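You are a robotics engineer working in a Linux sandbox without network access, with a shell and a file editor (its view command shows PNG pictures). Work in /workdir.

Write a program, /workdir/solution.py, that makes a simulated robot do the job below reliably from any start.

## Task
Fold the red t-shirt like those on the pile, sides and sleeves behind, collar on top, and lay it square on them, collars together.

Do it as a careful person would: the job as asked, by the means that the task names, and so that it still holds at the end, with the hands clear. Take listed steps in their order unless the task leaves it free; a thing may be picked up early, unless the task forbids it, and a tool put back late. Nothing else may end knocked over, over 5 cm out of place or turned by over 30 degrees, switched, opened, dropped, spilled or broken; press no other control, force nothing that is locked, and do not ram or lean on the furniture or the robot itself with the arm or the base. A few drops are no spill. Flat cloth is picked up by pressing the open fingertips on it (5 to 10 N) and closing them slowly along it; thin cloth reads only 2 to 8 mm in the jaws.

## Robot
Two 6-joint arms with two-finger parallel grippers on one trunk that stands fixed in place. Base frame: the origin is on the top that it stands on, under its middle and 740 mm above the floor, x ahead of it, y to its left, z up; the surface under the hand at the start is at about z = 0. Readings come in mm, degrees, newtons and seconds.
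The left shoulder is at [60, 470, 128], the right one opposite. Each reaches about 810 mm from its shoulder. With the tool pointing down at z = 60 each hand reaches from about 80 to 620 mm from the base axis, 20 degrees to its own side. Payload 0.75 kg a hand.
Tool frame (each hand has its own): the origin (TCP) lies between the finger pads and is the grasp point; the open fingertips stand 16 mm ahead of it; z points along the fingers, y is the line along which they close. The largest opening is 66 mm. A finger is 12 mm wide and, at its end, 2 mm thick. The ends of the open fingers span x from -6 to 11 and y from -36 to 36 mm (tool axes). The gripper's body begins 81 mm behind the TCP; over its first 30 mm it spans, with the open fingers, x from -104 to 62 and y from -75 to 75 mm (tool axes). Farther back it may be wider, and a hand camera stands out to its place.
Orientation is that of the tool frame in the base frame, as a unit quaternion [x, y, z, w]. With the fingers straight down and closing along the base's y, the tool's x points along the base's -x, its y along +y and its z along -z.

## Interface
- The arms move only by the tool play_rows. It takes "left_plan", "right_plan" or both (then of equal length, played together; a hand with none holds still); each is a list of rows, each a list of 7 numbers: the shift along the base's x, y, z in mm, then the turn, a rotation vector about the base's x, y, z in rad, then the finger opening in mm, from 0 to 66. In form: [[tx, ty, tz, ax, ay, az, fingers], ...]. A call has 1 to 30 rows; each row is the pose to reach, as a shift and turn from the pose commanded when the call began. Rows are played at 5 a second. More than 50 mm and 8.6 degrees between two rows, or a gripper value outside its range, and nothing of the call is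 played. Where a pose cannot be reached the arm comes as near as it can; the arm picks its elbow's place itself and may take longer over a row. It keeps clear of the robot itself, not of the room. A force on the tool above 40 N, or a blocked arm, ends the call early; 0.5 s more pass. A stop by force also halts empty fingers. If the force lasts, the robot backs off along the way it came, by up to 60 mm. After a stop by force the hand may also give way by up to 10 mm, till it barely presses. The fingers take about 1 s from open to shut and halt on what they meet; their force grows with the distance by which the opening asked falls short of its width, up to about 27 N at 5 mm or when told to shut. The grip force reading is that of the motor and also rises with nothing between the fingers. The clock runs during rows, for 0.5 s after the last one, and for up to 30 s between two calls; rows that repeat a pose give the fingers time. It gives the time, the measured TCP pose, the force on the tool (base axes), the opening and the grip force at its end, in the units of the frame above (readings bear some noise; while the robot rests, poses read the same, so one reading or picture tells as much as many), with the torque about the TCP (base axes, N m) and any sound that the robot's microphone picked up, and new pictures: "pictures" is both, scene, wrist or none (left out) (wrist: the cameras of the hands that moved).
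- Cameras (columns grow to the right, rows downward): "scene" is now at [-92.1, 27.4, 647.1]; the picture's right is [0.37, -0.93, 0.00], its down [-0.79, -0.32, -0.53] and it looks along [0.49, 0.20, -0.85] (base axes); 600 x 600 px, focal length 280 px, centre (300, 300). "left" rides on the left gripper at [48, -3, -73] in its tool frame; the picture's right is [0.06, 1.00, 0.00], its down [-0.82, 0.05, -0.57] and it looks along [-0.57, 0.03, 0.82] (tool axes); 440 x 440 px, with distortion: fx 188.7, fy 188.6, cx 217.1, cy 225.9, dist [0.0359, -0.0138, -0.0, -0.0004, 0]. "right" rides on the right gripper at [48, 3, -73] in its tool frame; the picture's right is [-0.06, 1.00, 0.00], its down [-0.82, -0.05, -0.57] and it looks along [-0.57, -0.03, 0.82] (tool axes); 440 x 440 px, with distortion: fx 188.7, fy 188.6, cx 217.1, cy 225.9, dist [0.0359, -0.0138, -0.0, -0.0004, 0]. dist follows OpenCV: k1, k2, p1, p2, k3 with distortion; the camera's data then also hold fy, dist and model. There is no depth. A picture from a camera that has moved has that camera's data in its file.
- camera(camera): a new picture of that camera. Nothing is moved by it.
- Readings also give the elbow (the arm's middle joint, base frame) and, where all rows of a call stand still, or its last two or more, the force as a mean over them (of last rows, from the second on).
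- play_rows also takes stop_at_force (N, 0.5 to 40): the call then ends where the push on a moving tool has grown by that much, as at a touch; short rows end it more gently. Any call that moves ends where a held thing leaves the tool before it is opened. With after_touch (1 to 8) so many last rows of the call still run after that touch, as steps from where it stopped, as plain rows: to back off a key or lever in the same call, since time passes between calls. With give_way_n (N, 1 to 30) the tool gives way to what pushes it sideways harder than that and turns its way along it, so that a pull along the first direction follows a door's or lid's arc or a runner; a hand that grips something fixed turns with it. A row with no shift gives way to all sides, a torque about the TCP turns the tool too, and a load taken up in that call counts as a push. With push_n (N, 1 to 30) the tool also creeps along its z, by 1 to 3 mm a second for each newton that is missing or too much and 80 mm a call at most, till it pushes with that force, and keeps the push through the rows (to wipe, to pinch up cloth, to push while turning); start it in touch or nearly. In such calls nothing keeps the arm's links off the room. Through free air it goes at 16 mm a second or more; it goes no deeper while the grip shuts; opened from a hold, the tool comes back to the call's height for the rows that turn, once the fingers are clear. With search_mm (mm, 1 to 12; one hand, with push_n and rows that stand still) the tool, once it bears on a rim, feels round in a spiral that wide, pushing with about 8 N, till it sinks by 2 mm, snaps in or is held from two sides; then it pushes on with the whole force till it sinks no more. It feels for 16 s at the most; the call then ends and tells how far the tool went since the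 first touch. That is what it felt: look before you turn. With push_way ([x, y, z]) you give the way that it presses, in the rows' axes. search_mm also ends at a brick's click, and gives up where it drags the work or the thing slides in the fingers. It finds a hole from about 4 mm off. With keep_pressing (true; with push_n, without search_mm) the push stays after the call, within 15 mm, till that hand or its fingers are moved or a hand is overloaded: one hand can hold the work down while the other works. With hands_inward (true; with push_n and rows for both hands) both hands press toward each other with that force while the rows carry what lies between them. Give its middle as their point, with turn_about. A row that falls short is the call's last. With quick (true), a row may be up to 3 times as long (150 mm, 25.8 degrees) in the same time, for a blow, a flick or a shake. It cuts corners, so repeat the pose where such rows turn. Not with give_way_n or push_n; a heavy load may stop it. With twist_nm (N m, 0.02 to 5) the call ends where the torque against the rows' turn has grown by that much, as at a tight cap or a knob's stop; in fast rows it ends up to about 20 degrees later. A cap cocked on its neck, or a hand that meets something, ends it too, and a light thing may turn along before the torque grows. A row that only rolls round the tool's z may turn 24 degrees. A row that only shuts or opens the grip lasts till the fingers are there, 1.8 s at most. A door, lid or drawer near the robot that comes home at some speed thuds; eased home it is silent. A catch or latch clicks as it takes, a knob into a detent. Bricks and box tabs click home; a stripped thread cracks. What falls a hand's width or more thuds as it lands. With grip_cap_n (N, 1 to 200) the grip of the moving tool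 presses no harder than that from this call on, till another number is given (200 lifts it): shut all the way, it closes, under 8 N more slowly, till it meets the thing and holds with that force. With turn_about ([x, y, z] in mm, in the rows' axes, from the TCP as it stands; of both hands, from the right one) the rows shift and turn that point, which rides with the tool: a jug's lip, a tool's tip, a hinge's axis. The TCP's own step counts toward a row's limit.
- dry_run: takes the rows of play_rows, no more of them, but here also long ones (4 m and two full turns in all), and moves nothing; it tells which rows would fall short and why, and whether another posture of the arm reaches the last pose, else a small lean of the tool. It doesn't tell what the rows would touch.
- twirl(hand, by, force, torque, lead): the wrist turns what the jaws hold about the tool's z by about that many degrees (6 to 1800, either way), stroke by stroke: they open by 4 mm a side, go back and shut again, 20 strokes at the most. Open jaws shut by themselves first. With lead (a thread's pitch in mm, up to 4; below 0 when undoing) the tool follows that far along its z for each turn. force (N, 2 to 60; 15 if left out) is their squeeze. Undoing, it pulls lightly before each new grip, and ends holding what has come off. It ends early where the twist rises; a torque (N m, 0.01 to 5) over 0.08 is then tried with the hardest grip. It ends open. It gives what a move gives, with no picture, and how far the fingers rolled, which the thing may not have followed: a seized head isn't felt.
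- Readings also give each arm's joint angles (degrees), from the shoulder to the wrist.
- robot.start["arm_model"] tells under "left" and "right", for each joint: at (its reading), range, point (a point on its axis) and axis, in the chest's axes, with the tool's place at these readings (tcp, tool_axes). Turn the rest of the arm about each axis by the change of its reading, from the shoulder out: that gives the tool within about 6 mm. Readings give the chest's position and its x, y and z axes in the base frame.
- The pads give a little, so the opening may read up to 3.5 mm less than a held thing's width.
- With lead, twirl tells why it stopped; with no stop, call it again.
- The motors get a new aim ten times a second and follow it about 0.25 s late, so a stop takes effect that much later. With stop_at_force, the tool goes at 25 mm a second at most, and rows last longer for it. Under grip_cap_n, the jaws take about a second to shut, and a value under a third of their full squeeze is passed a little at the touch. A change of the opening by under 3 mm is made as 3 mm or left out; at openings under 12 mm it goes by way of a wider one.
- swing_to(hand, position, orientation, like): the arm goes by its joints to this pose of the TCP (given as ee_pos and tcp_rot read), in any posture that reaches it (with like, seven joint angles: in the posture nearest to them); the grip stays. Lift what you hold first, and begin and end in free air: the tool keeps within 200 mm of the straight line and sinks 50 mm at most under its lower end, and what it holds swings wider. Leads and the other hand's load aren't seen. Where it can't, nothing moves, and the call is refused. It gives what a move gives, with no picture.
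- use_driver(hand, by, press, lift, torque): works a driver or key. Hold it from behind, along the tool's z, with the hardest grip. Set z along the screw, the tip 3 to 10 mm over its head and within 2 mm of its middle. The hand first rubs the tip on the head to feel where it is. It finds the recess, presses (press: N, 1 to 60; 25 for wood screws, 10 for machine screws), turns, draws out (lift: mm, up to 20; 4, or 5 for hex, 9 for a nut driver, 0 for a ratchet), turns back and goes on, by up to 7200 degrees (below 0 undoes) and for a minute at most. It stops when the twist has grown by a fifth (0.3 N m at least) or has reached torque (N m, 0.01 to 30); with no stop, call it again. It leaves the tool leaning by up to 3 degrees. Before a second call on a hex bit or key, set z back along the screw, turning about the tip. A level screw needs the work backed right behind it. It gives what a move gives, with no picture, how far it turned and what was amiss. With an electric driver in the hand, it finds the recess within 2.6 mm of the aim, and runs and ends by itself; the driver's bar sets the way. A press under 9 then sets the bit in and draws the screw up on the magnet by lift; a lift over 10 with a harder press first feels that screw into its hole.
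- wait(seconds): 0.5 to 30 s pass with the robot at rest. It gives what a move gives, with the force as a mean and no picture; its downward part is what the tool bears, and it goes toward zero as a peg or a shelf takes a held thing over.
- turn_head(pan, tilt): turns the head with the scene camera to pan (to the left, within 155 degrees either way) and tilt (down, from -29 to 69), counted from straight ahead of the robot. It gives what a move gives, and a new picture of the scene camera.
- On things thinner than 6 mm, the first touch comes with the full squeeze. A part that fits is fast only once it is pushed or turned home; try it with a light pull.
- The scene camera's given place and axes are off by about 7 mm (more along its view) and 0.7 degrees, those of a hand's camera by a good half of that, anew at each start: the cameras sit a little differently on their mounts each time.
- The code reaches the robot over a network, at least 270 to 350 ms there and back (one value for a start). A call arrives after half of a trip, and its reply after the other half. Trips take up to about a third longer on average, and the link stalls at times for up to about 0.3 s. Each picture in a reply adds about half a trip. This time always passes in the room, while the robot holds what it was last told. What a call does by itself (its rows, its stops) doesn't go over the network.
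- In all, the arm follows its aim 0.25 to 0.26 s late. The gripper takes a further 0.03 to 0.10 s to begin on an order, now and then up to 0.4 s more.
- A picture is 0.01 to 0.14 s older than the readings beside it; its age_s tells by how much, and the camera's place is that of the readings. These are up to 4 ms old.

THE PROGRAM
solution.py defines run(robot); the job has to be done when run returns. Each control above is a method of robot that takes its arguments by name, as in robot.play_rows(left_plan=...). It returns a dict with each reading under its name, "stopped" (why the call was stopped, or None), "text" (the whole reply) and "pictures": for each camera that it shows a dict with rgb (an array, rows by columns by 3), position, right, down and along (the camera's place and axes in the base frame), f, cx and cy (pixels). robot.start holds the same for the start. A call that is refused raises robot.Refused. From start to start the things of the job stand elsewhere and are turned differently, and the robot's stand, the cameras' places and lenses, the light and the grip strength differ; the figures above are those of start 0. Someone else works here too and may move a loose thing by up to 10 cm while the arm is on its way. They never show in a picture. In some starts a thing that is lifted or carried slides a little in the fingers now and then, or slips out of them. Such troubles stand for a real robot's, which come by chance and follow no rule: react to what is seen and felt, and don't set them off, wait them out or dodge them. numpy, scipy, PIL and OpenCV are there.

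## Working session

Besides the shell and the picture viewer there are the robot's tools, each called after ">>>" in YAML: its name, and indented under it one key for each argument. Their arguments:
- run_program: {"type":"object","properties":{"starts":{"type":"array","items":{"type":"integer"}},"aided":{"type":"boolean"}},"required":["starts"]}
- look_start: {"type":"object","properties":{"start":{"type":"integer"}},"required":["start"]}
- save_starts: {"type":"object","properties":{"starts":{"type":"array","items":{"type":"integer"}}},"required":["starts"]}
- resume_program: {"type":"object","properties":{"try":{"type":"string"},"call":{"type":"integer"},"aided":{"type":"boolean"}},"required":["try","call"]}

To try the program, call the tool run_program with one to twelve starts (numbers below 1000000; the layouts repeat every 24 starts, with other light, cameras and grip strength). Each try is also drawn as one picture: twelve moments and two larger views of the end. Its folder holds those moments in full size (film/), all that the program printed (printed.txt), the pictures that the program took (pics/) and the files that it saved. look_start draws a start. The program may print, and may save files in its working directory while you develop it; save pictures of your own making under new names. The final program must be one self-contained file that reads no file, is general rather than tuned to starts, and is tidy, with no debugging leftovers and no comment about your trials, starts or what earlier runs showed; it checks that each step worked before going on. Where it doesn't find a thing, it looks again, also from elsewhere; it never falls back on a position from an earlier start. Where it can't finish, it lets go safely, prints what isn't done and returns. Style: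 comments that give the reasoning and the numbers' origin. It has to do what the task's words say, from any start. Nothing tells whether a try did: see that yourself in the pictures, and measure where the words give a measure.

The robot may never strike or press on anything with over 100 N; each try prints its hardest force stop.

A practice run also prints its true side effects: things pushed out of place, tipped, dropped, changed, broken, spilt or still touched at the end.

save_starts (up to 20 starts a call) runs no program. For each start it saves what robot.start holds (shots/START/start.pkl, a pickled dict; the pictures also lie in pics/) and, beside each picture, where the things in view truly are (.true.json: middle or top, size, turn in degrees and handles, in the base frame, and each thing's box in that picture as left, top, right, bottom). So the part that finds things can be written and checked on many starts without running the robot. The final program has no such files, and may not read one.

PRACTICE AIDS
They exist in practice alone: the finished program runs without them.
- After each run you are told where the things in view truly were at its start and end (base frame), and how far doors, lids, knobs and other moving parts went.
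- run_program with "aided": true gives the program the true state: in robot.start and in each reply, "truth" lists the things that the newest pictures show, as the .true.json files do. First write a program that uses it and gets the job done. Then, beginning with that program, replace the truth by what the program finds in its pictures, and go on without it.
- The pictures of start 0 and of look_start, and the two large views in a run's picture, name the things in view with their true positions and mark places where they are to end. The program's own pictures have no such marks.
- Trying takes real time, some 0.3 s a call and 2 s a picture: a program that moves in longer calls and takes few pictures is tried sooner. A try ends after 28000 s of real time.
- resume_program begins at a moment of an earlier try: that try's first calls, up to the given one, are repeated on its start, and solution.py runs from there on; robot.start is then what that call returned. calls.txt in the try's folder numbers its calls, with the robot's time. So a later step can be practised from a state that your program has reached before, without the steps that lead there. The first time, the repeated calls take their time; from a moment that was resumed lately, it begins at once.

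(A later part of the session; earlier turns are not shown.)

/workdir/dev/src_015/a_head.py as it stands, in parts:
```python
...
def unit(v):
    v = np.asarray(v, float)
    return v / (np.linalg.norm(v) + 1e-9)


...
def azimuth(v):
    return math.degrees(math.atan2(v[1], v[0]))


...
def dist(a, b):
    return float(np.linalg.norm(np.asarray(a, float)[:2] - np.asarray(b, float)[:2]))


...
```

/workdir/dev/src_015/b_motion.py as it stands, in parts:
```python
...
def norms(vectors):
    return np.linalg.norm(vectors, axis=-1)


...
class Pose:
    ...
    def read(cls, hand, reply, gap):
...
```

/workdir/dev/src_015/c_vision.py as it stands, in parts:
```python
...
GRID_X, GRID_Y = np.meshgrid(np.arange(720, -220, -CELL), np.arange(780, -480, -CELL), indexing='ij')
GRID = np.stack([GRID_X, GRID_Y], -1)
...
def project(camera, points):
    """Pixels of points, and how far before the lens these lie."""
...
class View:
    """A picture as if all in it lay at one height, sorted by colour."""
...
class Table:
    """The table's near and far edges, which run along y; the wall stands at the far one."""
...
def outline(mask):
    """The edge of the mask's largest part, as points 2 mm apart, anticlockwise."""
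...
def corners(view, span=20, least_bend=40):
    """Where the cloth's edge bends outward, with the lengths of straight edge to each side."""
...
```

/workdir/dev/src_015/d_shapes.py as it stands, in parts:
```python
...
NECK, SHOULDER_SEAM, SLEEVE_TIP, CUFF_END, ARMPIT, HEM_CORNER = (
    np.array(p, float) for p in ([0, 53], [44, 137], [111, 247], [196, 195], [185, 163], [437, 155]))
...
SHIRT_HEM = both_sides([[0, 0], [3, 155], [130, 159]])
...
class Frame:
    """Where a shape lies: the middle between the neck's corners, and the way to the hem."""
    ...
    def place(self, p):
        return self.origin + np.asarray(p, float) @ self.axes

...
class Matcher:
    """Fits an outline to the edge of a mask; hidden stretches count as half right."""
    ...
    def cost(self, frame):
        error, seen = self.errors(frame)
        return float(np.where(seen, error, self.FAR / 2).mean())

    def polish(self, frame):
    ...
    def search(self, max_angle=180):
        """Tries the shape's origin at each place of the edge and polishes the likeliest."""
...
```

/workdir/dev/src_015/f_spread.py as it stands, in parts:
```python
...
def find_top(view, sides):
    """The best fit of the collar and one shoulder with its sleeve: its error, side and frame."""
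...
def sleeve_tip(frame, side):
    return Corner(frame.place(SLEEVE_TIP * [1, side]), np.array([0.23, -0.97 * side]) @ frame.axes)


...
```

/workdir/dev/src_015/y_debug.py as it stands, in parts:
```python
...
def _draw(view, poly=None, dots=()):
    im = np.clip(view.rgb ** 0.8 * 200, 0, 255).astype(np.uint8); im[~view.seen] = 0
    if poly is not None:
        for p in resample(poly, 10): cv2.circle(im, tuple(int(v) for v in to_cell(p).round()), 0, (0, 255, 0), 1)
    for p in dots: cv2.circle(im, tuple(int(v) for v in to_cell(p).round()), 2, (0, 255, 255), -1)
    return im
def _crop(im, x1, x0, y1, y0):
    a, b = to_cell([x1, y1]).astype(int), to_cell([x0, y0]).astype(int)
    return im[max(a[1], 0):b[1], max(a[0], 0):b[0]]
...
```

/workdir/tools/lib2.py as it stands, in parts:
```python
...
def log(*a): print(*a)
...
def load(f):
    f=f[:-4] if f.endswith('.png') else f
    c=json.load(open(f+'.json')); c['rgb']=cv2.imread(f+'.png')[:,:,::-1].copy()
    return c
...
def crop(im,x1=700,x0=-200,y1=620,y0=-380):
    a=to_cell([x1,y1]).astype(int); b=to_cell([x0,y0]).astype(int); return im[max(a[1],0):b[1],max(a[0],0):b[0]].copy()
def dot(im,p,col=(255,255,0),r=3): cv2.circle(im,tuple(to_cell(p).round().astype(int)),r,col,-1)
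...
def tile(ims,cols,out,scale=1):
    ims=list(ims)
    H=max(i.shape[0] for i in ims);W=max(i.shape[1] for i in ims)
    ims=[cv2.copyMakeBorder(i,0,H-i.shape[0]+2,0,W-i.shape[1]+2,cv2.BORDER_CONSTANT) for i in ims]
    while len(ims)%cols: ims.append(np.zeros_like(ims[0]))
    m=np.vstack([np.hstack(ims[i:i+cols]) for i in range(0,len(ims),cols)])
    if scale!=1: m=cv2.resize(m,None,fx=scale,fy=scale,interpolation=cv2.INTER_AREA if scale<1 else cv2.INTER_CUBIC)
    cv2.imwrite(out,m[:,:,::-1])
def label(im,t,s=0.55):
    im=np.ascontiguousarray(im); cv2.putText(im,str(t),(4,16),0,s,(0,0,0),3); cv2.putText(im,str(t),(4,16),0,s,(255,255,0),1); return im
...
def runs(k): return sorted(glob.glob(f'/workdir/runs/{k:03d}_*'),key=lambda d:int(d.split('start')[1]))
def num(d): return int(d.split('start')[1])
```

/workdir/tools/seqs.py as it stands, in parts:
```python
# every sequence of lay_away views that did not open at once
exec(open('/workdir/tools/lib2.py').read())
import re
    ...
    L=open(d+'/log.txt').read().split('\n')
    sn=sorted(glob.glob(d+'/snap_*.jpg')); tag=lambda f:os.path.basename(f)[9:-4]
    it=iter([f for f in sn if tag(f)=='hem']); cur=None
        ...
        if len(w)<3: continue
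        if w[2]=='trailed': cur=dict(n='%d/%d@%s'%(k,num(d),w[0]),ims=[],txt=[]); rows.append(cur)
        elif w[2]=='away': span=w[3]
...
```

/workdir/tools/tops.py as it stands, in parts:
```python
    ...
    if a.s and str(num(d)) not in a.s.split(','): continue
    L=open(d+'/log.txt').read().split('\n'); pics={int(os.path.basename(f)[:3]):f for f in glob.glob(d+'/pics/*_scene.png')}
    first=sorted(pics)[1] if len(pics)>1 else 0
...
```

View /workdir/out/a.png

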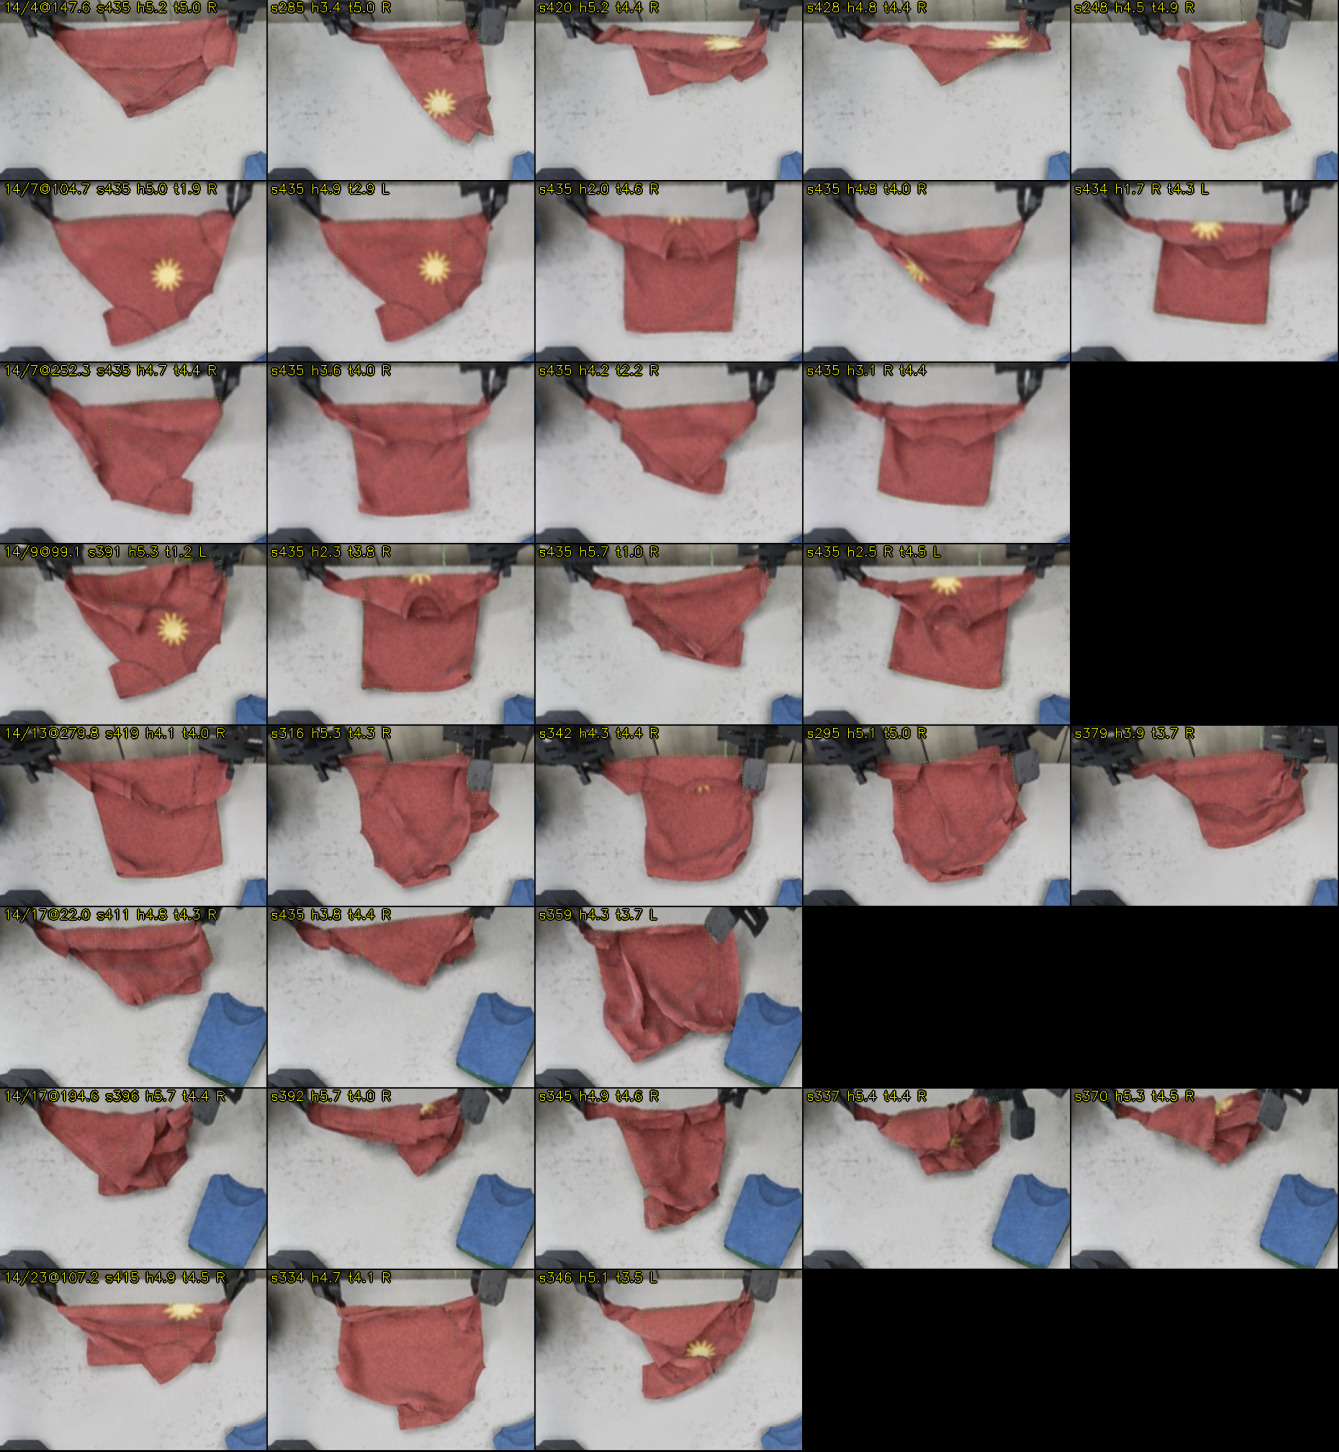

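```bash
cd /workdir && cat runs/015_start3/pics/010_scene.json 2>/dev/null | head -c 600; ls runs/015_start3/pics | head -20; head -12 runs/015_start3/calls.txt; grep -E "trailed|away|toward" runs/015_start3/log.txt | head -3; grep -cE "trailed|away" runs/01[0-5]*/log.txt | awk -F: '{s+=$2} END {print s}'
```

```text
000_left.json
000_left.png
000_right.json
000_right.png
000_scene.json
000_scene.png
001_scene.json
001_scene.png
002_scene.json
002_scene.png
003_left.json
003_left.png
006_scene.json
006_scene.png
007_right.json
007_right.png
011_scene.json
011_scene.png
013_right.json
013_right.png
1 1.2 s turn_head
2 3.2 s play_rows
3 6.3 s play_rows
4 14.5 s play_rows
5 21.5 s play_rows
6 24.4 s play_rows
7 32.6 s play_rows
8 36.5 s play_rows
9 39.6 s play_rows
10 42.0 s play_rows
11 44.1 s play_rows
12 48.8 s play_rows
 21.5 #5 trailed real 205 l [280. 482. 127.] F[5. 0. 3.] w2.2/32.9 [[320, 281, 1], [285, 140, 1], [368, 96, 14], [284, 478, 131]] [371.0, 325.0, 11.0] 150.0
 39.6 #9 away 430 real 387 l [457. 352.  79.] F[-10.   2.  -0.] w2.3/33.1 r [457. -86.  82.] F[-15. -14.  -2.] w4.0/9.3 [[184, 269, 4], [179, -20, 2], [454, -85, 89], [463, 352, 83]] [523.0, 129.0, 2.0] 101.0
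 56.4 #14 toward 425 real 635 l [203. 349.  57.] F[ 5. -6.  1.] w2.3/33.3 r [210. -80.  93.] F[3. 6. 4.] w3.2/33.6 [[265, 47, 2], [202, -88, 45], [507, 22, 11], [210, 347, 62]] [408.0, 260.0, 2.0] 102.0
352
```

```bash
cd /workdir && cat runs/015_start3/pics/006_scene.json; echo; ls runs/015_start3/pics | grep png | head -40 | tr '\n' ' '; echo; grep -E "^ *[0-9.]+ #" runs/015_start3/log.txt | head -40 | cut -c1-50 | awk '{print $2,$3}' | tr '\n' ' '
```

```text
{"position": [-85.8, 19.9, 651.0], "right": [0.2592, -0.9658, 0.0], "down": [-0.7904, -0.2121, -0.5747], "along": [0.555, 0.1489, -0.8184], "f": 228.9, "cx": 300.0, "cy": 300.0, "age_s": 0.043}
000_left.png 000_right.png 000_scene.png 001_scene.png 002_scene.png 003_left.png 006_scene.png 007_right.png 011_scene.png 013_right.png 017_scene.png 019_left.png 028_scene.png 029_left.png 029_right.png 032_left.png 038_scene.png 046_scene.png 047_left.png 047_right.png 050_right.png 056_scene.png 057_left.png 057_right.png 059_right.png 062_scene.png 066_scene.png 067_right.png 069_scene.png 070_left.png 074_scene.png 076_left.png 080_scene.png 081_right.png 085_scene.png 087_scene.png 089_scene.png 090_left.png 092_scene.png 093_right.png 
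#0 layout #2 table #2 ATTEMPT #2 top #3 pinch #4 pinched #5 trailed #5 tips #6 pinch #7 pinched #9 away #9 hem #11 pinch #12 pinched #14 toward #14 top #16 pinch #17 pinched #18 hung #20 laid #22 see #22 seen #23 pinch #24 pinched #25 pinch #26 pinched #28 flap #30 see #30 seen #34 slid #36 see #36 seen #36 see #36 seen #37 pinch #38 pinched #39 pinch #40 pinched #42 halved #42 leans 
```

```bash
cd /workdir && cat > tools/dataset.py <<'EOF'
# collects trail / away views with truth into dev/ds_RUN.pkl
exec(open('/workdir/tools/lib2.py').read())
import re
k=int(sys.argv[1]); out=[]
for d in runs(k):
    if not os.path.exists(d+'/log.txt'): continue
    L=open(d+'/log.txt').read().split('\n')
    sn=sorted(glob.glob(d+'/snap_*.jpg')); tag=lambda f:os.path.basename(f)[9:-4]
    sc=sorted(glob.glob(d+'/pics/*_scene.png'))
    if len(sc)<3: continue
    table=Table(View(load(sc[1])))
    P=np.dstack([GRID,np.full(GRID_X.shape,3.)]); P=_crop(P,620,20,540,-200)[::4,::4]
    small=[]
    for f in sc:
        c=load(f); px=project(c,P)[0].astype(np.float32); im=cv2.remap(c['rgb'],px[...,0],px[...,1],1).astype(float)+3
        small.append((im[...,1]<0.69*im[...,0])&(im[...,2]<0.69*im[...,0]))
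    it={t:iter([f for f in sn if tag(f)==t]) for t in ('trail','hem')}
    for i,l in enumerate(L):
        w=l.split()
        if len(w)<3 or w[2] not in('trailed','away'): continue
        nxt=L[i+1]
        if 'SETBACK' in nxt: continue
        try: f=next(it['trail' if w[2]=='trailed' else 'hem'])
        except StopIteration: continue
        im=(cv2.imread(f)[::4,::4,::-1]/200.)**1.25+0.01; m=(im[...,1]<0.69*im[...,0])&(im[...,2]<0.69*im[...,0])
        j=int(np.argmin([(s^m).sum() for s in small]))
        t=re.search(r'(\[\[.*\]\]) (\[[^]]*\])',l)
        if not t: continue
        hands={h:np.array(p.replace('.',' ').split(),float) for h,p in re.findall(r' ([lr]) \[([^]]*)\]',l)}
        v=View(load(sc[j]),3,table)
        out.append(dict(name='%d/%d@%s'%(k,num(d),w[0]),kind=w[2],file=sc[j],table=(table.near,table.far),own=np.array(eval(t.group(1)),float),neck=np.array(eval(t.group(2))),hands=hands,
                        cloth=np.packbits(v.cloth),known=np.packbits(v.known),yellow=np.packbits(v.yellow),jpg=cv2.imencode('.jpg',_draw(v))[1],miss=int((small[j]^m).sum())))
pickle.dump(out,open('/workdir/dev/ds_%d.pkl'%k,'wb')); print(k,len(out),sorted(o['miss'] for o in out)[-4:])
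EOF
cat >> tools/lib2.py <<'EOF'

class DV:
    def __init__(s,o):
        u=lambda a:np.unpackbits(a)[:GRID_X.size].reshape(GRID_X.shape)>0
        s.cloth,s.known,s.yellow=u(o['cloth']),u(o['known']),u(o['yellow']); s.jpg=o['jpg']
    def im(s): return cv2.imdecode(s.jpg,1)
def dataset(): return [o for f in sorted(glob.glob('/workdir/dev/ds_*.pkl')) for o in pickle.load(open(f,'rb'))]
EOF
(for k in 11 14; do python3 tools/dataset.py $k; done) & (for k in 12 15; do python3 tools/dataset.py $k; done); wait
```

```text
12 35 [34, 38, 39, 45]
11 43 [44, 44, 54, 57]
14 90 [38, 39, 41, 46]
15 152 [41, 43, 46, 50]
```

```bash
cd /workdir && cat > /tmp/t4.py <<'EOF'
exec(open('/workdir/tools/lib2.py').read())
SH=unit(SHOULDER_SEAM-SLEEVE_TIP)
TEMPL={'long':np.array([CUFF_END+24*unit(ARMPIT-CUFF_END),CUFF_END,SLEEVE_TIP,SLEEVE_TIP+110*SH]),
       'short':np.array([CUFF_END+24*unit(ARMPIT-CUFF_END),CUFF_END,SLEEVE_TIP,SLEEVE_TIP+60*SH])}
def sleeves(view,shape):
    fits=[]; cs=corners(view)
    for side in (1,-1):
        m=Matcher(view.cloth,view.known,(shape*[1,side])[::side])
        for c in cs:
            f=Frame([0,0],azimuth(c.inward)-azimuth([0.23,-0.97*side]))
            f=Frame(c.point-f.place(SLEEVE_TIP*[1,side]),f.angle)
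            if m.cost(f)<7:
                f=m.polish(f); fits.append((m.cost(f),side,f))
    return sorted(fits,key=lambda t:t[0])
R=[]
D=dataset()
for o in D[int(sys.argv[1])::2]:
    v=DV(o); r=dict(name=o['name'],kind=o['kind'])
    held=list(o['hands'].values())
    for k,sh in TEMPL.items():
        fs=[(c,s,f) for c,s,f in sleeves(v,sh) if min(dist(f.place(SLEEVE_TIP*[1,s]),h) for h in held)>130]
        r[k]=[(c,s,f.origin,f.angle,[dist(f.place(SLEEVE_TIP*[1,s]),p) for p in o['own']],[dist(f.place(CUFF_END*[1,s]),p) for p in o['own']]) for c,s,f in fs[:3]]
    R.append(r)
pickle.dump(R,open('/tmp/R%s.pkl'%sys.argv[1],'wb'))
EOF
time (OMP_NUM_THREADS=1 python3 /tmp/t4.py 0 & OMP_NUM_THREADS=1 python3 /tmp/t4.py 1; wait)
cat > /tmp/t5.py <<'EOF'
import pickle,numpy as np
R=pickle.load(open('/tmp/R0.pkl','rb'))+pickle.load(open('/tmp/R1.pkl','rb'))
for k in ('long','short'):
  for kind in ('trailed','away'):
    print(k,kind,sum(r['kind']==kind for r in R))
    for lo,hi in ((0,1.2),(1.2,1.6),(1.6,2),(2,2.4),(2.4,2.8),(2.8,3.2),(3.2,4)):
        S=[r[k][0] for r in R if r['kind']==kind and r[k] and lo<=r[k][0][0]<hi]
        cl=['tip' if min(s[4][2:])<32 else 'cuffend' if min(s[5][2:])<32 else 'hem' if min(s[4][:2])<32 else 'other' for s in S]
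        print('  ',lo,hi,{c:cl.count(c) for c in sorted(set(cl))})
EOF
python3 /tmp/t5.py
```

```text
long trailed 126
   0 1.2 {'hem': 1, 'tip': 1}
   1.2 1.6 {'tip': 6}
   1.6 2 {'cuffend': 1, 'hem': 3, 'other': 3, 'tip': 2}
   2 2.4 {'cuffend': 1, 'hem': 4, 'other': 1, 'tip': 4}
   2.4 2.8 {'cuffend': 2, 'hem': 3, 'other': 6, 'tip': 6}
   2.8 3.2 {'cuffend': 1, 'hem': 5, 'other': 3}
   3.2 4 {'cuffend': 2, 'hem': 5, 'other': 10, 'tip': 6}
long away 194
   0 1.2 {'tip': 20}
   1.2 1.6 {'hem': 3, 'tip': 21}
   1.6 2 {'hem': 20, 'tip': 6}
   2 2.4 {'hem': 27, 'other': 2, 'tip': 3}
   2.4 2.8 {'hem': 17, 'other': 1, 'tip': 3}
   2.8 3.2 {'hem': 4, 'other': 1, 'tip': 7}
   3.2 4 {'hem': 1, 'other': 1, 'tip': 5}
short trailed 126
   0 1.2 {'hem': 1, 'other': 1, 'tip': 4}
   1.2 1.6 {'cuffend': 1, 'hem': 8, 'tip': 9}
   1.6 2 {'hem': 7, 'other': 7, 'tip': 9}
   2 2.4 {'hem': 7, 'other': 13, 'tip': 4}
   2.4 2.8 {'cuffend': 6, 'hem': 1, 'other': 7, 'tip': 4}
   2.8 3.2 {'hem': 1, 'other': 4, 'tip': 1}
   3.2 4 {'cuffend': 1, 'hem': 2, 'other': 7, 'tip': 2}
short away 194
   0 1.2 {'tip': 31}
   1.2 1.6 {'hem': 16, 'other': 3, 'tip': 16}
   1.6 2 {'hem': 42, 'tip': 10}
   2 2.4 {'cuffend': 1, 'hem': 18, 'other': 4, 'tip': 7}
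   2.4 2.8 {'hem': 9, 'other': 2, 'tip': 6}
   2.8 3.2 {'hem': 1, 'other': 1, 'tip': 1}
   3.2 4 {'tip': 3}
real	0m6.172s
user	0m10.681s
sys	0m1.157s
```

```bash
cd /workdir && cat > /tmp/t6.py <<'EOF'
exec(open('/workdir/tools/lib2.py').read())
from collections import Counter
D=dataset()
def held(o,h):
    d=np.linalg.norm(o['own']-o['hands'][h],axis=1); k=int(np.argmin(d))
    return 'baBA'[k] if d[k]<60 else 'n' if np.linalg.norm(o['neck']-o['hands'][h])<95 else '?'
C=Counter(); seq={}
ims={'trailed':[], 'away':[]}
for o in D:
    v=DV(o); e=outline(v.cloth)
    st=''.join(held(o,h) for h in sorted(o['hands']))
    free=[k for k in (2,3) if min(np.linalg.norm(o['own'][k]-p) for p in o['hands'].values())>110 and norms(e-o['own'][k,:2]).min()<22]
    C[o['kind'],st,len(free)>0]+=1
    seq.setdefault(o['name'].split('@')[0],[]).append(st+('*' if free else ''))
    if st not in('AB','BA','A','B'):
        im=v.im()
        for k,p in enumerate(o['own']): dot(im,p,(0,255,0) if k>1 else (0,0,255),4)
        ims[o['kind']].append(label(crop(im,560,130,480,-130),o['name']+' '+st,0.6))
for k in sorted(C): print(k,C[k])
for k,s in seq.items():
    if k[:2] in('14','15'): print(k,' '.join(s))
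tile(ims['trailed'][:48],8,'/workdir/out/a.png',0.72)
tile(ims['away'],8,'/workdir/out/b.png',0.72); print(len(ims['trailed']),len(ims['away']))
EOF
python3 /tmp/t6.py
```

```text
('away', '??', False) 1
('away', '??', True) 2
('away', '?B', False) 1
('away', '?n', True) 2
('away', 'A?', False) 10
('away', 'A?', True) 2
('away', 'AB', False) 64
('away', 'Aa', True) 23
('away', 'Ab', False) 4
('away', 'Ab', True) 2
('away', 'BA', False) 18
('away', 'Bb', True) 18
('away', 'a?', True) 1
('away', 'aA', True) 14
('away', 'aB', False) 1
('away', 'aB', True) 2
('away', 'an', True) 9
('away', 'b?', True) 3
('away', 'bA', True) 1
('away', 'bB', True) 6
('away', 'ba', True) 1
('away', 'bn', False) 4
('away', 'bn', True) 3
('away', 'na', True) 2
('trailed', '?', False) 3
('trailed', '?', True) 7
('trailed', 'A', False) 21
('trailed', 'A', True) 48
('trailed', 'B', False) 7
('trailed', 'B', True) 6
('trailed', 'a', False) 3
('trailed', 'a', True) 12
('trailed', 'b', False) 2
('trailed', 'b', True) 9
('trailed', 'n', False) 1
('trailed', 'n', True) 7
14/0 A* AB
14/1 A* AB a* aA* BA A Aa* AB
14/4 A* Aa* AB A* AB b* b?* bA* bn bn ba*
14/5 A* AB b b?* bn*
14/7 A* AB a* aA* aA* BA Bb* BA A Aa* AB Aa* AB
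14/9 A* AB a aA* BA Bb* BA A AB
14/10 A Aa* AB
14/13 A A? A* Aa* AB a* aA* BA A* AB Ab A? Ab A?
14/14 A* AB
14/17 A* A?* AB Ab A Aa* AB a* aA* an* aB* aA* an*
14/20 A* AB
14/23 A* AB a* an* aB aA* B* BA
15/3 A* AB n a an* an* b* bB* AB
15/6 A* AB ? b* bB* bB* B Bb* BA A* Aa* AB
15/8 A* AB AB b* bB* AB n* a* aA* BA A* Aa* AB
15/11 A* AB n* a* aA* BA A Aa*
15/12 A* AB b* b?* A? A? A* AB n* a*
15/13 A A? n* na* na* B* Bb* BA A* Aa* AB A Aa* AB
15/15 A Aa* AB ? b* bB* A* n* b* B* Bb* BA
15/16 A* B* A* AB ?* B Bb* Bb* B Bb* Bb* B* Bb* Bb* ?
15/19 A* AB n* a an* an* a* aA* BA BA B* Bb* Bb* A* AB
15/21 A* AB A* ?* ?n* ?n* ?* a?* ??* B Bb* Bb* BA A* Aa* AB
15/22 A* A? ?* b* bn* bn* b bn bn n* a* an* an* b* bB* AB
15/25 A Aa* Aa* B Bb* BA A Aa* AB ?* a* aA*
44 112
```

View /workdir/out/a.png

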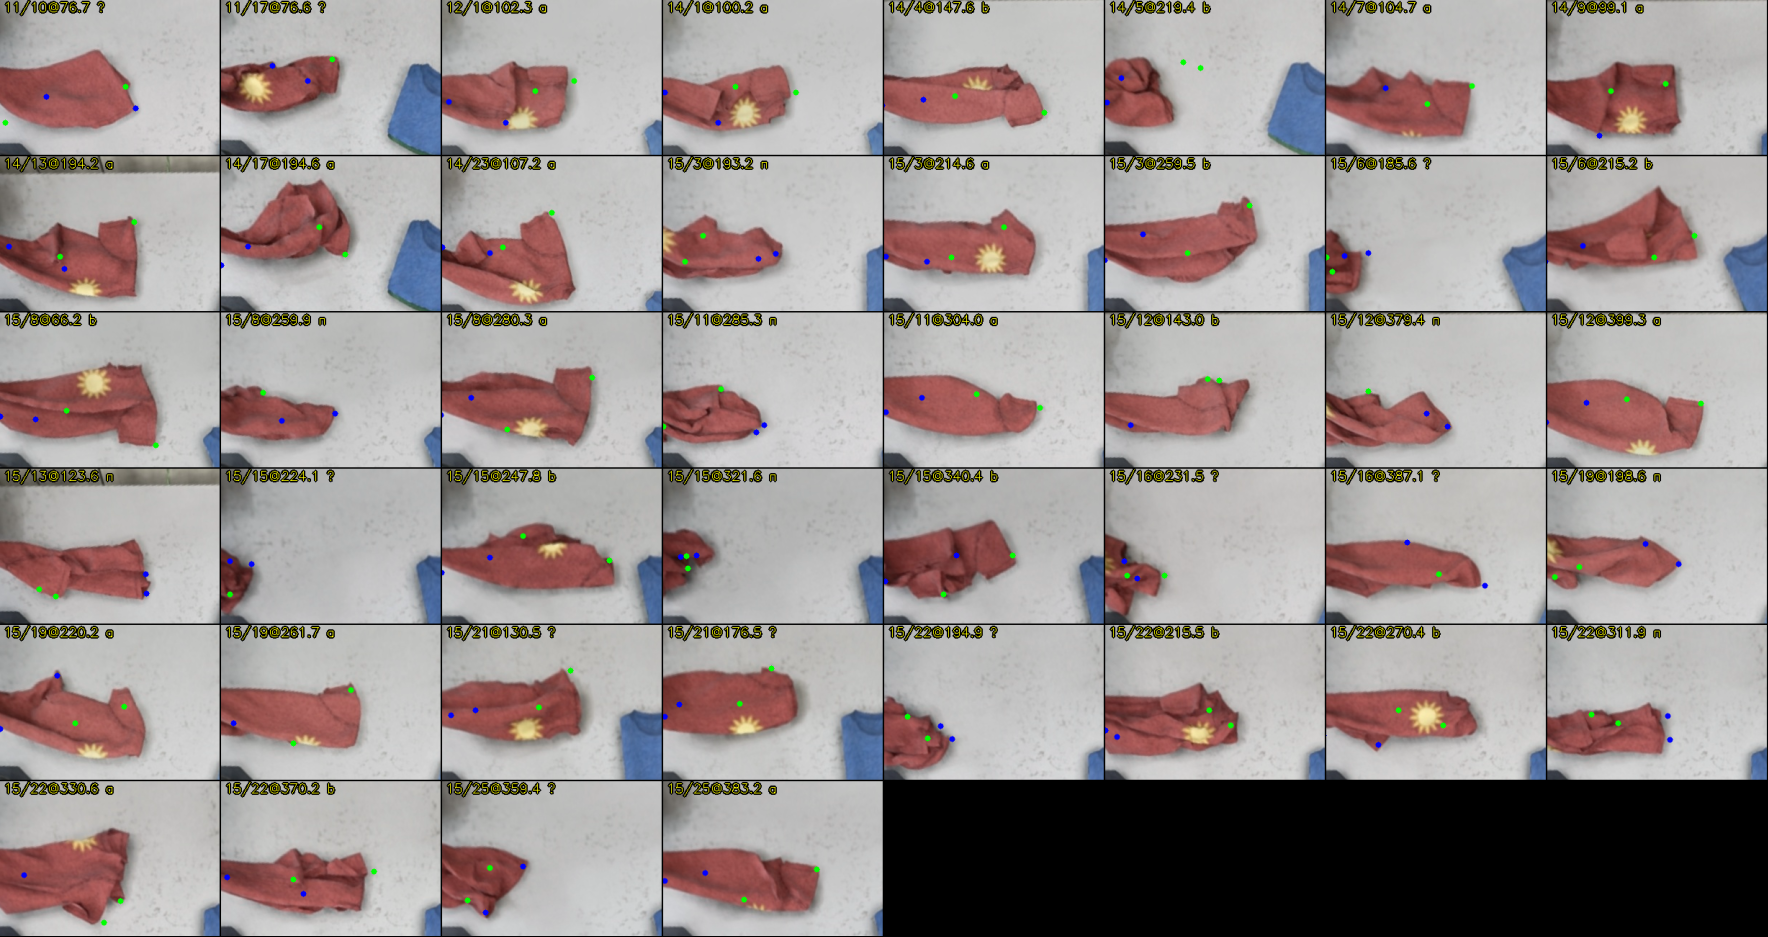

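```bash
cd /workdir && cat >> tools/lib2.py <<'EOF'
def held_by(o,h):
    d=np.linalg.norm(o['own']-o['hands'][h],axis=1); k=int(np.argmin(d))
    return 'abBA'[k] if d[k]<60 else 'n' if np.linalg.norm(o['neck']-o['hands'][h])<95 else '?'
def state_of(o): return ''.join(held_by(o,h) for h in sorted(o['hands']))
EOF
cat > /tmp/t7.py <<'EOF'
exec(open('/workdir/tools/lib2.py').read())
from collections import Counter
log=lambda *a:None
D=dataset()
SH=unit(SHOULDER_SEAM-SLEEVE_TIP)
SLEEVE=np.array([CUFF_END+24*unit(ARMPIT-CUFF_END),CUFF_END,SLEEVE_TIP,SLEEVE_TIP+110*SH])
def sleeve_cost(view,c):
    fits=[]
    for side in (1,-1):
        m=Matcher(view.cloth,view.known,(SLEEVE*[1,side])[::side])
        f=Frame([0,0],azimuth(c.inward)-azimuth([0.23,-0.97*side]))
        f=m.polish(Frame(c.point-f.place(SLEEVE_TIP*[1,side]),f.angle))
        fits.append((m.cost(f)+max(0,dist(f.place(SLEEVE_TIP*[1,side]),c.point)-15)/10,side))
    return min(fits)
rows=[]
for o in D:
    v=DV(o); st=state_of(o); H=o['hands']; cs=[]
    for c in corners(v):
        if min(dist(c.point,p) for p in H.values())<120: continue
        d=[dist(c.point,p) for p in o['own']]
        cs.append(dict(p=c.point,bend=c.bend,sides=c.sides,fit=sleeve_cost(v,c),ds=min(d[2:]),dh=min(d[:2]),dn=dist(c.point,o['neck'])))
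    r=dict(name=o['name'],kind=o['kind'],st=st,H=H,cs=cs,own=o['own'],sun=GRID[v.yellow&v.cloth].mean(0) if (v.yellow&v.cloth).sum()>30 else None)
    if o['kind']=='away':
        m=Matcher(v.cloth,v.known,SHIRT_HEM); f=m.search(35); r['hem']=(m.cost(f),f.angle) if f else (12,0)
        if st not in('AB','BA'):
            e,s,f=find_top(v,(1,-1)); r['top']=(e,sleeve_tip(f,s).point)
    rows.append(r)
pickle.dump(rows,open('/tmp/rows.pkl','wb'))
EOF
time OMP_NUM_THREADS=1 python3 /tmp/t7.py
cat > /tmp/t8.py <<'EOF'
import pickle,numpy as np
from collections import Counter
R=pickle.load(open('/tmp/rows.pkl','rb'))
dist=lambda a,b:np.linalg.norm(np.array(a)[:2]-np.array(b)[:2])
cls=lambda c:'S' if c['ds']<35 and c['ds']<c['dh'] else 'H' if c['dh']<35 else 's' if c['ds']<70 else 'n' if c['dn']<80 else '?'
print('hem fits AB',sorted(round(r['hem'][0],1) for r in R if r['st'] in('AB','BA'))[-16:])
print('hem fits other',sorted((round(r['hem'][0],1),r['st'],round(r['hem'][1])) for r in R if r['kind']=='away' and r['st'] not in('AB','BA'))[:14])
for group in ('AB','ab'):
  T=[r for r in R if r['kind']=='trailed' and r['st'] in group and r['cs']]
  for wx in (0,0.15,0.3,0.5,0.8):
    for wf in (0,8,16):
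      pick=lambda r:max(r['cs'],key=lambda c:dist(c['p'],r['H']['l'])+wx*c['p'][0]-wf*c['fit'][0])
      print(group,wx,wf,sorted(Counter(cls(pick(r)) for r in T).items()))
T=[r for r in R if r['kind']=='away' and r['st'] not in('AB','BA') and r['cs']]
for name,S in(('top<2.9',[r for r in T if r['top'][0]<2.9]),('rest',[r for r in T if r['top'][0]>=2.9])):
  print(name,len(S),'top tip ok',sum(min(dist(r['top'][1],p) for p in r['own'][2:])<35 for r in S))
  for wf in (0,10,25,50,200):
    pick=lambda r:min(r['cs'],key=lambda c:c['p'][0]+wf*c['fit'][0])
    print('  ',wf,sorted(Counter(cls(pick(r)) for r in S).items()))
for r in T:
    if r['top'][0]<2.9: continue
    c=min(r['cs'],key=lambda c:c['p'][0]+25*c['fit'][0])
    print(r['name'],r['st'],'top %.1f'%r['top'][0],cls(c),'fit %.1f %d'%c['fit'],'bend',round(c['bend']),c['sides'],'dL,dR',[round(dist(c['p'],r['H'][h])) for h in 'lr'],'sun',None if r['sun'] is None else round(r['sun'][1]-(r['H']['l'][1]+r['H']['r'][1])/2))
EOF
python3 /tmp/t8.py
```

```text
Traceback (most recent call last):
  File "/tmp/t7.py", line 26, in <module>
    e,s,f=find_top(v,(1,-1)); r['top']=(e,sleeve_tip(f,s).point)
          ~~~~~~~~^^^^^^^^^^
  File "/workdir/src/f_spread.py", line 29, in find_top
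    if frame: log('top', frame.origin.round(), round(frame.angle), side, round(error, 1)); snap('top', view, frame.place(SHIRT_TOP * [1, side]))
                                                                                           ~~~~^^^^^^^^^^^^^^^^^^^^^^^^^^^^^^^^^^^^^^^^^^^^^^^^^
  File "/workdir/src/y_debug.py", line 41, in snap
    _save(tag, _crop(_draw(view, poly, dots), *box))
                     ~~~~~^^^^^^^^^^^^^^^^^^
  File "/workdir/src/y_debug.py", line 31, in _draw
    im = np.clip(view.rgb ** 0.8 * 200, 0, 255).astype(np.uint8); im[~view.seen] = 0
                 ^^^^^^^^
AttributeError: 'DV' object has no attribute 'rgb'

real	0m0.719s
user	0m0.634s
sys	0m0.084s
Traceback (most recent call last):
  File "/tmp/t8.py", line 3, in <module>
    R=pickle.load(open('/tmp/rows.pkl','rb'))
                  ~~~~^^^^^^^^^^^^^^^^^^^^^^
FileNotFoundError: [Errno 2] No such file or directory: '/tmp/rows.pkl'
```

```bash
cd /workdir && sed -i 's/^log=lambda \*a:None/log=snap=lambda *a,**k:None/' /tmp/t7.py && OMP_NUM_THREADS=1 python3 /tmp/t7.py && python3 /tmp/t8.py
```

```text
hem fits AB [3.2, 3.3, 3.3, 3.4, 3.5, 3.6, 3.6, 4.0, 4.2, 4.2, 4.3, 4.6, 5.3, 5.4, 5.7, 5.9]
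hem fits other [(1.2, 'A?', 9), (1.5, 'A?', 8), (1.6, 'A?', 11), (1.7, 'A?', 5), (3.6, '??', 3), (3.8, 'A?', 19), (4.0, 'an', 38), (4.1, 'an', 38), (4.5, 'A?', 24), (4.8, 'an', 31), (4.9, 'Ba', -27), (5.0, 'nb', -36), (5.1, 'A?', -5), (5.2, 'Ab', -36)]
AB 0 0 [('?', 7), ('H', 28), ('S', 37), ('s', 9)]
AB 0 8 [('?', 8), ('H', 29), ('S', 35), ('n', 1), ('s', 8)]
AB 0 16 [('?', 10), ('H', 30), ('S', 32), ('n', 1), ('s', 8)]
AB 0.15 0 [('?', 5), ('H', 27), ('S', 39), ('n', 1), ('s', 9)]
AB 0.15 8 [('?', 6), ('H', 28), ('S', 38), ('n', 1), ('s', 8)]
AB 0.15 16 [('?', 7), ('H', 29), ('S', 33), ('n', 1), ('s', 11)]
AB 0.3 0 [('?', 5), ('H', 24), ('S', 41), ('n', 1), ('s', 10)]
AB 0.3 8 [('?', 5), ('H', 24), ('S', 40), ('n', 1), ('s', 11)]
AB 0.3 16 [('?', 5), ('H', 24), ('S', 39), ('n', 1), ('s', 12)]
AB 0.5 0 [('?', 5), ('H', 23), ('S', 39), ('n', 1), ('s', 13)]
AB 0.5 8 [('?', 4), ('H', 25), ('S', 37), ('n', 1), ('s', 14)]
AB 0.5 16 [('?', 4), ('H', 25), ('S', 37), ('n', 1), ('s', 14)]
AB 0.8 0 [('?', 6), ('H', 24), ('S', 33), ('n', 1), ('s', 17)]
AB 0.8 8 [('?', 5), ('H', 24), ('S', 36), ('n', 1), ('s', 15)]
AB 0.8 16 [('?', 5), ('H', 24), ('S', 36), ('n', 1), ('s', 15)]
ab 0 0 [('?', 2), ('S', 13), ('n', 8), ('s', 3)]
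ab 0 8 [('?', 3), ('S', 11), ('n', 7), ('s', 5)]
ab 0 16 [('?', 3), ('S', 12), ('n', 6), ('s', 5)]
ab 0.15 0 [('?', 2), ('S', 14), ('n', 6), ('s', 4)]
ab 0.15 8 [('?', 3), ('S', 11), ('n', 6), ('s', 6)]
ab 0.15 16 [('?', 3), ('S', 11), ('n', 6), ('s', 6)]
ab 0.3 0 [('?', 4), ('S', 12), ('n', 5), ('s', 5)]
ab 0.3 8 [('?', 3), ('S', 11), ('n', 4), ('s', 8)]
ab 0.3 16 [('?', 3), ('S', 12), ('n', 4), ('s', 7)]
ab 0.5 0 [('?', 4), ('S', 11), ('n', 6), ('s', 5)]
ab 0.5 8 [('?', 4), ('S', 11), ('n', 5), ('s', 6)]
ab 0.5 16 [('?', 3), ('S', 11), ('n', 5), ('s', 7)]
ab 0.8 0 [('?', 4), ('S', 10), ('n', 6), ('s', 6)]
ab 0.8 8 [('?', 4), ('S', 10), ('n', 6), ('s', 6)]
ab 0.8 16 [('?', 4), ('S', 10), ('n', 5), ('s', 7)]
top<2.9 44 top tip ok 42
   0 [('S', 44)]
   10 [('S', 44)]
   25 [('S', 44)]
   50 [('S', 44)]
   200 [('S', 44)]
rest 67 top tip ok 15
   0 [('?', 7), ('H', 24), ('S', 31), ('n', 1), ('s', 4)]
   10 [('?', 7), ('H', 22), ('S', 33), ('n', 1), ('s', 4)]
   25 [('?', 7), ('H', 23), ('S', 34), ('s', 3)]
   50 [('?', 7), ('H', 24), ('S', 33), ('s', 3)]
   200 [('?', 7), ('H', 24), ('S', 33), ('s', 3)]
11/1@37.0 A? top 4.5 H fit 5.5 -1 bend 43 (176, 90) dL,dR [291, 239] sun None
11/1@60.2 Aa top 5.2 s fit 4.5 -1 bend 85 (170, 40) dL,dR [360, 310] sun None
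11/3@61.0 Aa top 4.0 H fit 1.7 1 bend 75 (136, 194) dL,dR [441, 226] sun None
11/8@64.5 Aa top 3.3 S fit 3.8 1 bend 71 (102, 58) dL,dR [362, 294] sun None
11/10@38.3 A? top 4.1 ? fit 5.7 1 bend 47 (54, 194) dL,dR [287, 255] sun None
11/10@93.0 ?B top 4.2 ? fit 6.2 -1 bend 41 (104, 194) dL,dR [249, 228] sun None
11/10@116.3 ?? top 4.4 S fit 3.6 -1 bend 71 (182, 42) dL,dR [346, 278] sun None
11/13@36.7 A? top 5.0 H fit 5.4 -1 bend 65 (94, 156) dL,dR [258, 277] sun None
11/13@142.2 bA top 4.4 S fit 2.0 1 bend 92 (96, 194) dL,dR [201, 392] sun -60
11/17@42.0 A? top 5.2 H fit 1.9 -1 bend 84 (194, 194) dL,dR [267, 402] sun 4
11/17@103.5 ?? top 4.7 H fit 2.2 -1 bend 71 (162, 152) dL,dR [194, 427] sun 40
14/4@161.2 a? top 5.0 S fit 4.4 1 bend 65 (70, 134) dL,dR [236, 320] sun None
14/4@177.0 aA top 5.0 S fit 3.3 1 bend 95 (48, 92) dL,dR [418, 218] sun -69
14/4@194.0 an top 4.4 H fit 1.9 -1 bend 69 (154, 158) dL,dR [159, 317] sun -107
14/4@210.5 an top 4.4 H fit 3.0 -1 bend 66 (156, 194) dL,dR [198, 246] sun -158
14/4@226.8 ab top 4.9 S fit 2.9 1 bend 78 (116, 110) dL,dR [379, 200] sun None
14/5@238.7 a? top 3.8 S fit 5.1 1 bend 60 (34, 114) dL,dR [241, 303] sun None
14/5@255.5 an top 3.8 S fit 1.3 1 bend 86 (94, 136) dL,dR [454, 195] sun None
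14/7@176.3 Ba top 4.0 S fit 3.2 1 bend 77 (76, 92) dL,dR [401, 259] sun 96
14/7@266.0 Ab top 4.5 S fit 2.2 -1 bend 76 (194, 88) dL,dR [425, 274] sun None
14/13@31.1 A? top 3.5 H fit 2.2 1 bend 77 (194, 194) dL,dR [262, 389] sun 6
14/13@310.5 Aa top 4.3 ? fit 6.0 1 bend 49 (110, 138) dL,dR [302, 327] sun None
14/13@326.7 A? top 4.4 H fit 3.8 -1 bend 67 (194, 194) dL,dR [248, 356] sun None
14/13@346.7 Aa top 5.0 s fit 5.0 -1 bend 71 (156, 32) dL,dR [335, 242] sun None
14/13@367.6 A? top 3.7 H fit 5.8 1 bend 42 (158, 88) dL,dR [230, 265] sun None
14/17@68.6 Aa top 3.7 ? fit 3.5 1 bend 67 (148, 194) dL,dR [324, 394] sun None
14/17@208.9 bA top 4.4 S fit 3.8 -1 bend 62 (56, 94) dL,dR [213, 317] sun None
14/17@229.8 bn top 4.0 S fit 1.6 1 bend 72 (96, 150) dL,dR [297, 175] sun -99
14/17@252.3 bB top 4.1 S fit 2.7 -1 bend 65 (84, 120) dL,dR [296, 340] sun None
14/17@273.2 bA top 4.4 S fit 5.5 -1 bend 63 (96, 148) dL,dR [208, 214] sun -71
14/17@288.8 bn top 4.5 S fit 4.7 -1 bend 55 (94, 66) dL,dR [275, 145] sun -75
14/23@126.5 bn top 4.1 S fit 2.9 1 bend 60 (82, 116) dL,dR [292, 230] sun -98
14/23@147.4 bB top 4.1 s fit 3.2 1 bend 79 (68, 154) dL,dR [308, 346] sun None
14/23@163.8 bA top 3.5 S fit 3.3 -1 bend 59 (88, 48) dL,dR [206, 342] sun -52
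15/3@229.3 bn top 4.3 H fit 2.7 -1 bend 67 (134, 194) dL,dR [237, 330] sun -158
15/3@236.4 bn top 3.7 H fit 5.5 1 bend 63 (60, 90) dL,dR [189, 337] sun -157
15/6@229.6 aB top 3.4 H fit 4.8 -1 bend 64 (194, 194) dL,dR [243, 303] sun None
15/6@236.7 aB top 3.0 H fit 6.1 -1 bend 50 (194, 194) dL,dR [253, 294] sun None
15/12@173.8 A? top 4.7 H fit 2.6 -1 bend 54 (60, 100) dL,dR [254, 420] sun None
15/12@180.9 A? top 4.6 H fit 2.2 -1 bend 57 (194, 194) dL,dR [260, 421] sun None
15/13@31.7 A? top 3.4 H fit 1.5 -1 bend 81 (194, 194) dL,dR [259, 385] sun 9
15/13@138.1 nb top 4.5 S fit 1.9 -1 bend 63 (124, 88) dL,dR [230, 273] sun None
15/13@145.0 nb top 4.8 S fit 2.0 -1 bend 58 (86, 88) dL,dR [236, 277] sun None
15/16@269.3 Ba top 4.1 S fit 2.8 1 bend 53 (66, 194) dL,dR [287, 274] sun 126
15/16@276.3 Ba top 4.1 S fit 3.7 1 bend 58 (72, 66) dL,dR [304, 263] sun 125
15/16@313.6 Ba top 3.3 S fit 2.8 -1 bend 64 (72, 90) dL,dR [365, 257] sun 71
15/16@320.7 Ba top 3.4 S fit 3.0 -1 bend 71 (70, 88) dL,dR [369, 256] sun 70
15/16@358.2 Ba top 3.2 S fit 3.4 -1 bend 69 (72, 98) dL,dR [375, 248] sun 72
15/16@365.2 Ba top 3.0 S fit 3.4 -1 bend 70 (72, 90) dL,dR [372, 243] sun 70
15/19@234.7 bn top 3.9 S fit 3.5 1 bend 70 (62, 154) dL,dR [279, 247] sun -126
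15/19@242.2 bn top 3.3 S fit 4.6 1 bend 60 (44, 174) dL,dR [273, 252] sun -129
15/19@341.1 Ba top 4.1 S fit 1.3 -1 bend 70 (122, 94) dL,dR [376, 219] sun None
15/19@348.3 Ba top 4.0 S fit 1.2 -1 bend 69 (154, 92) dL,dR [383, 225] sun None
15/21@144.8 ?n top 4.5 ? fit 5.8 -1 bend 46 (166, 60) dL,dR [187, 308] sun -83
15/21@151.8 ?n top 3.8 ? fit 5.7 -1 bend 53 (194, 64) dL,dR [202, 312] sun -82
15/21@191.3 b? top 3.9 S fit 1.0 1 bend 75 (102, 160) dL,dR [298, 357] sun -74
15/21@198.5 ?? top 4.1 S fit 1.0 1 bend 73 (104, 168) dL,dR [296, 364] sun -73
15/21@240.2 Ba top 3.7 S fit 1.3 -1 bend 75 (170, 100) dL,dR [444, 305] sun 57
15/22@35.3 A? top 3.6 H fit 2.9 1 bend 82 (194, 194) dL,dR [250, 371] sun 7
15/22@240.7 an top 4.3 ? fit 2.6 -1 bend 78 (124, 62) dL,dR [133, 354] sun -115
15/22@247.8 an top 4.0 H fit 2.3 -1 bend 65 (148, 72) dL,dR [133, 370] sun -111
15/22@284.5 an top 4.3 H fit 1.6 -1 bend 71 (194, 194) dL,dR [259, 318] sun -143
15/22@291.4 an top 4.4 H fit 1.7 -1 bend 66 (194, 194) dL,dR [261, 323] sun -144
15/22@344.6 bn top 4.9 H fit 2.0 1 bend 77 (96, 158) dL,dR [188, 379] sun -94
15/22@351.5 bn top 4.6 H fit 2.1 -1 bend 71 (194, 156) dL,dR [206, 385] sun -96
15/25@40.1 Ab top 4.0 S fit 2.4 -1 bend 66 (134, 86) dL,dR [429, 128] sun None
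15/25@47.3 Ab top 3.4 S fit 1.8 -1 bend 63 (132, 94) dL,dR [433, 137] sun None
```

```bash
cd /workdir && grep -E "^ *(15[4-9]|16|17[0-6])[0-9.]* " runs/015_start11/log.txt | cut -c1-260; grep -A6 -E "^--- (50|76) " runs/015_start11/texts.txt | cut -c1-400; grep table runs/015_start11/log.txt; echo; head -8 runs/015_start16/log.txt | cut -c1-260;  grep -A6 -E "^--- (4|5) " runs/015_start16/texts.txt | cut -c1-400; ls runs/015_start11/film runs/015_start16/film
```

```text
154.7 #44 see the half fold [101.   6.] 6 from [95. 17.] -3 4.4 [[-86.0, -82.0, nan, nan, nan], [80.0, 78.0, nan, nan, nan]] [[15.0, 10.0, 8.0], [215.0, 216.0, 218.0]]
154.7 #44 seen real 1500 [[99, 10, 3], [117, 1, 7], [163, 53, 6], [217, -34, 17]] [108.0, 19.0, 2.0] 44.0
158.0 #45 pinch left [303.  83.] closing 6 yaw -84 [  1. -14.] guess [ 1. -5.] shift [-1. -9.]
162.3 #46 pinched real 1554 l [302.  79.  12.] F[ 0.  0. 11.] w5.6/26.8
162.3 #47 pinch right [314. -34.] closing 6 yaw 96 [-3. 35.] guess [ 3. -6.] shift [ 5. -6.]
166.9 #48 pinched real 1628 r [316. -30.  15.] F[ 0.  2. 10.] w3.4/27.0
172.3 #49 lifted real 1741 l [ 175. -143.  243.] F[-1. -0.  2.] w5.3/26.3 r [ 183. -263.  244.] F[4. 6. 6.] w3.4/27.1 [[163, -185, 43], [169, -273, 49], [185, -222, 61], [173, -271, 147]] [204.0, -204.0, 35.0] 256.0
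175.6 #50 stopped stopped in row 11 (left hand): the force on the tool passed its limit at 45 N (the readings are from after the stop) (hand on the other arm); the commanded pose is now the measured one ['stops so far: 1, the hardest at 45 N', 'stopped in row 
175.6 #50 SETBACK in step the hands were held up
--- 50 play_rows
left joints allow a turn about the tool's z of: [180.0, -160.0]
right joints allow a turn about the tool's z of: [120.0, -220.0]
stops so far: 1, the hardest at 45 N
stopped in row 11 (left hand): the force on the tool passed its limit at 45 N (the readings are from after the stop) (hand on the other arm); the commanded pose is now the measured one
--- 51 play_rows
right joints allow a turn about the tool's z of: [120.0, -220.0]
--
--- 76 play_rows
left joints allow a turn about the tool's z of: [130.0, -160.0]
right joints allow a turn about the tool's z of: [120.0, -220.0]
stops so far: 2, the hardest at 45 N
stopped in row 10 (left hand): the force on the tool passed its limit at 40 N (the readings are from after the stop) (hand on the other arm); the commanded pose is now the measured one
--- 77 play_rows
left joints allow a turn about the tool's z of: [120.0, -160.0]
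  3.3 #2 table -76.0 666.0 pile [ 187. -203.] -177

  0.0 #0 layout 16 key 7
  3.8 #2 table -182.0 564.0 pile [ 197. -236.] 152
  3.8 #2 ATTEMPT 0 {'shake': False}
  3.8 #2 top [115. 219.] -179 1 6.2
  7.3 #3 pinch left [-29. 283.] closing -96 yaw -6 [0. 0.] guess [0. 0.] shift [20. -2.]
 15.5 #4 pinched real 113 l [-28. 280.   1.] F[ 0. -1.  8.] w3.2/7.0
 17.1 #5 stopped stopped in row 4 (left hand): the force on the tool passed its limit at 40 N (the readings are from after the stop); the commanded pose is now the measured one ['stops so far: 1, the hardest at 40 N', 'stopped in row 4 (left hand): the force o
 17.1 #5 trailed real 183 l [-21. 282.  96.] F[ 3. -1. 17.] w2.7/5.3 [[-32, 172, 2], [17, 165, 1], [79, 113, 1], [-18, 272, 106]] [54.0, 219.0, 2.0] 118.0
--- 4 play_rows
left joints allow a turn about the tool's z of: [280.0, -70.0]
--- 5 play_rows
left joints allow a turn about the tool's z of: [270.0, -70.0]
stops so far: 1, the hardest at 40 N
stopped in row 4 (left hand): the force on the tool passed its limit at 40 N (the readings are from after the stop); the commanded pose is now the measured one
--- 6 camera
taken
--- 7 play_rows
runs/015_start11/film:
00_0s.png
01_22s.png
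02_60s.png
03_89s.png
04_114s.png
05_140s.png
06_184s.png
07_221s.png
08_266s.png
09_304s.png
10_359s.png
11_402s.png

runs/015_start16/film:
00_0s.png
01_17s.png
02_44s.png
03_90s.png
04_117s.png
05_150s.png
06_180s.png
07_212s.png
08_251s.png
09_314s.png
10_358s.png
11_402s.png
```

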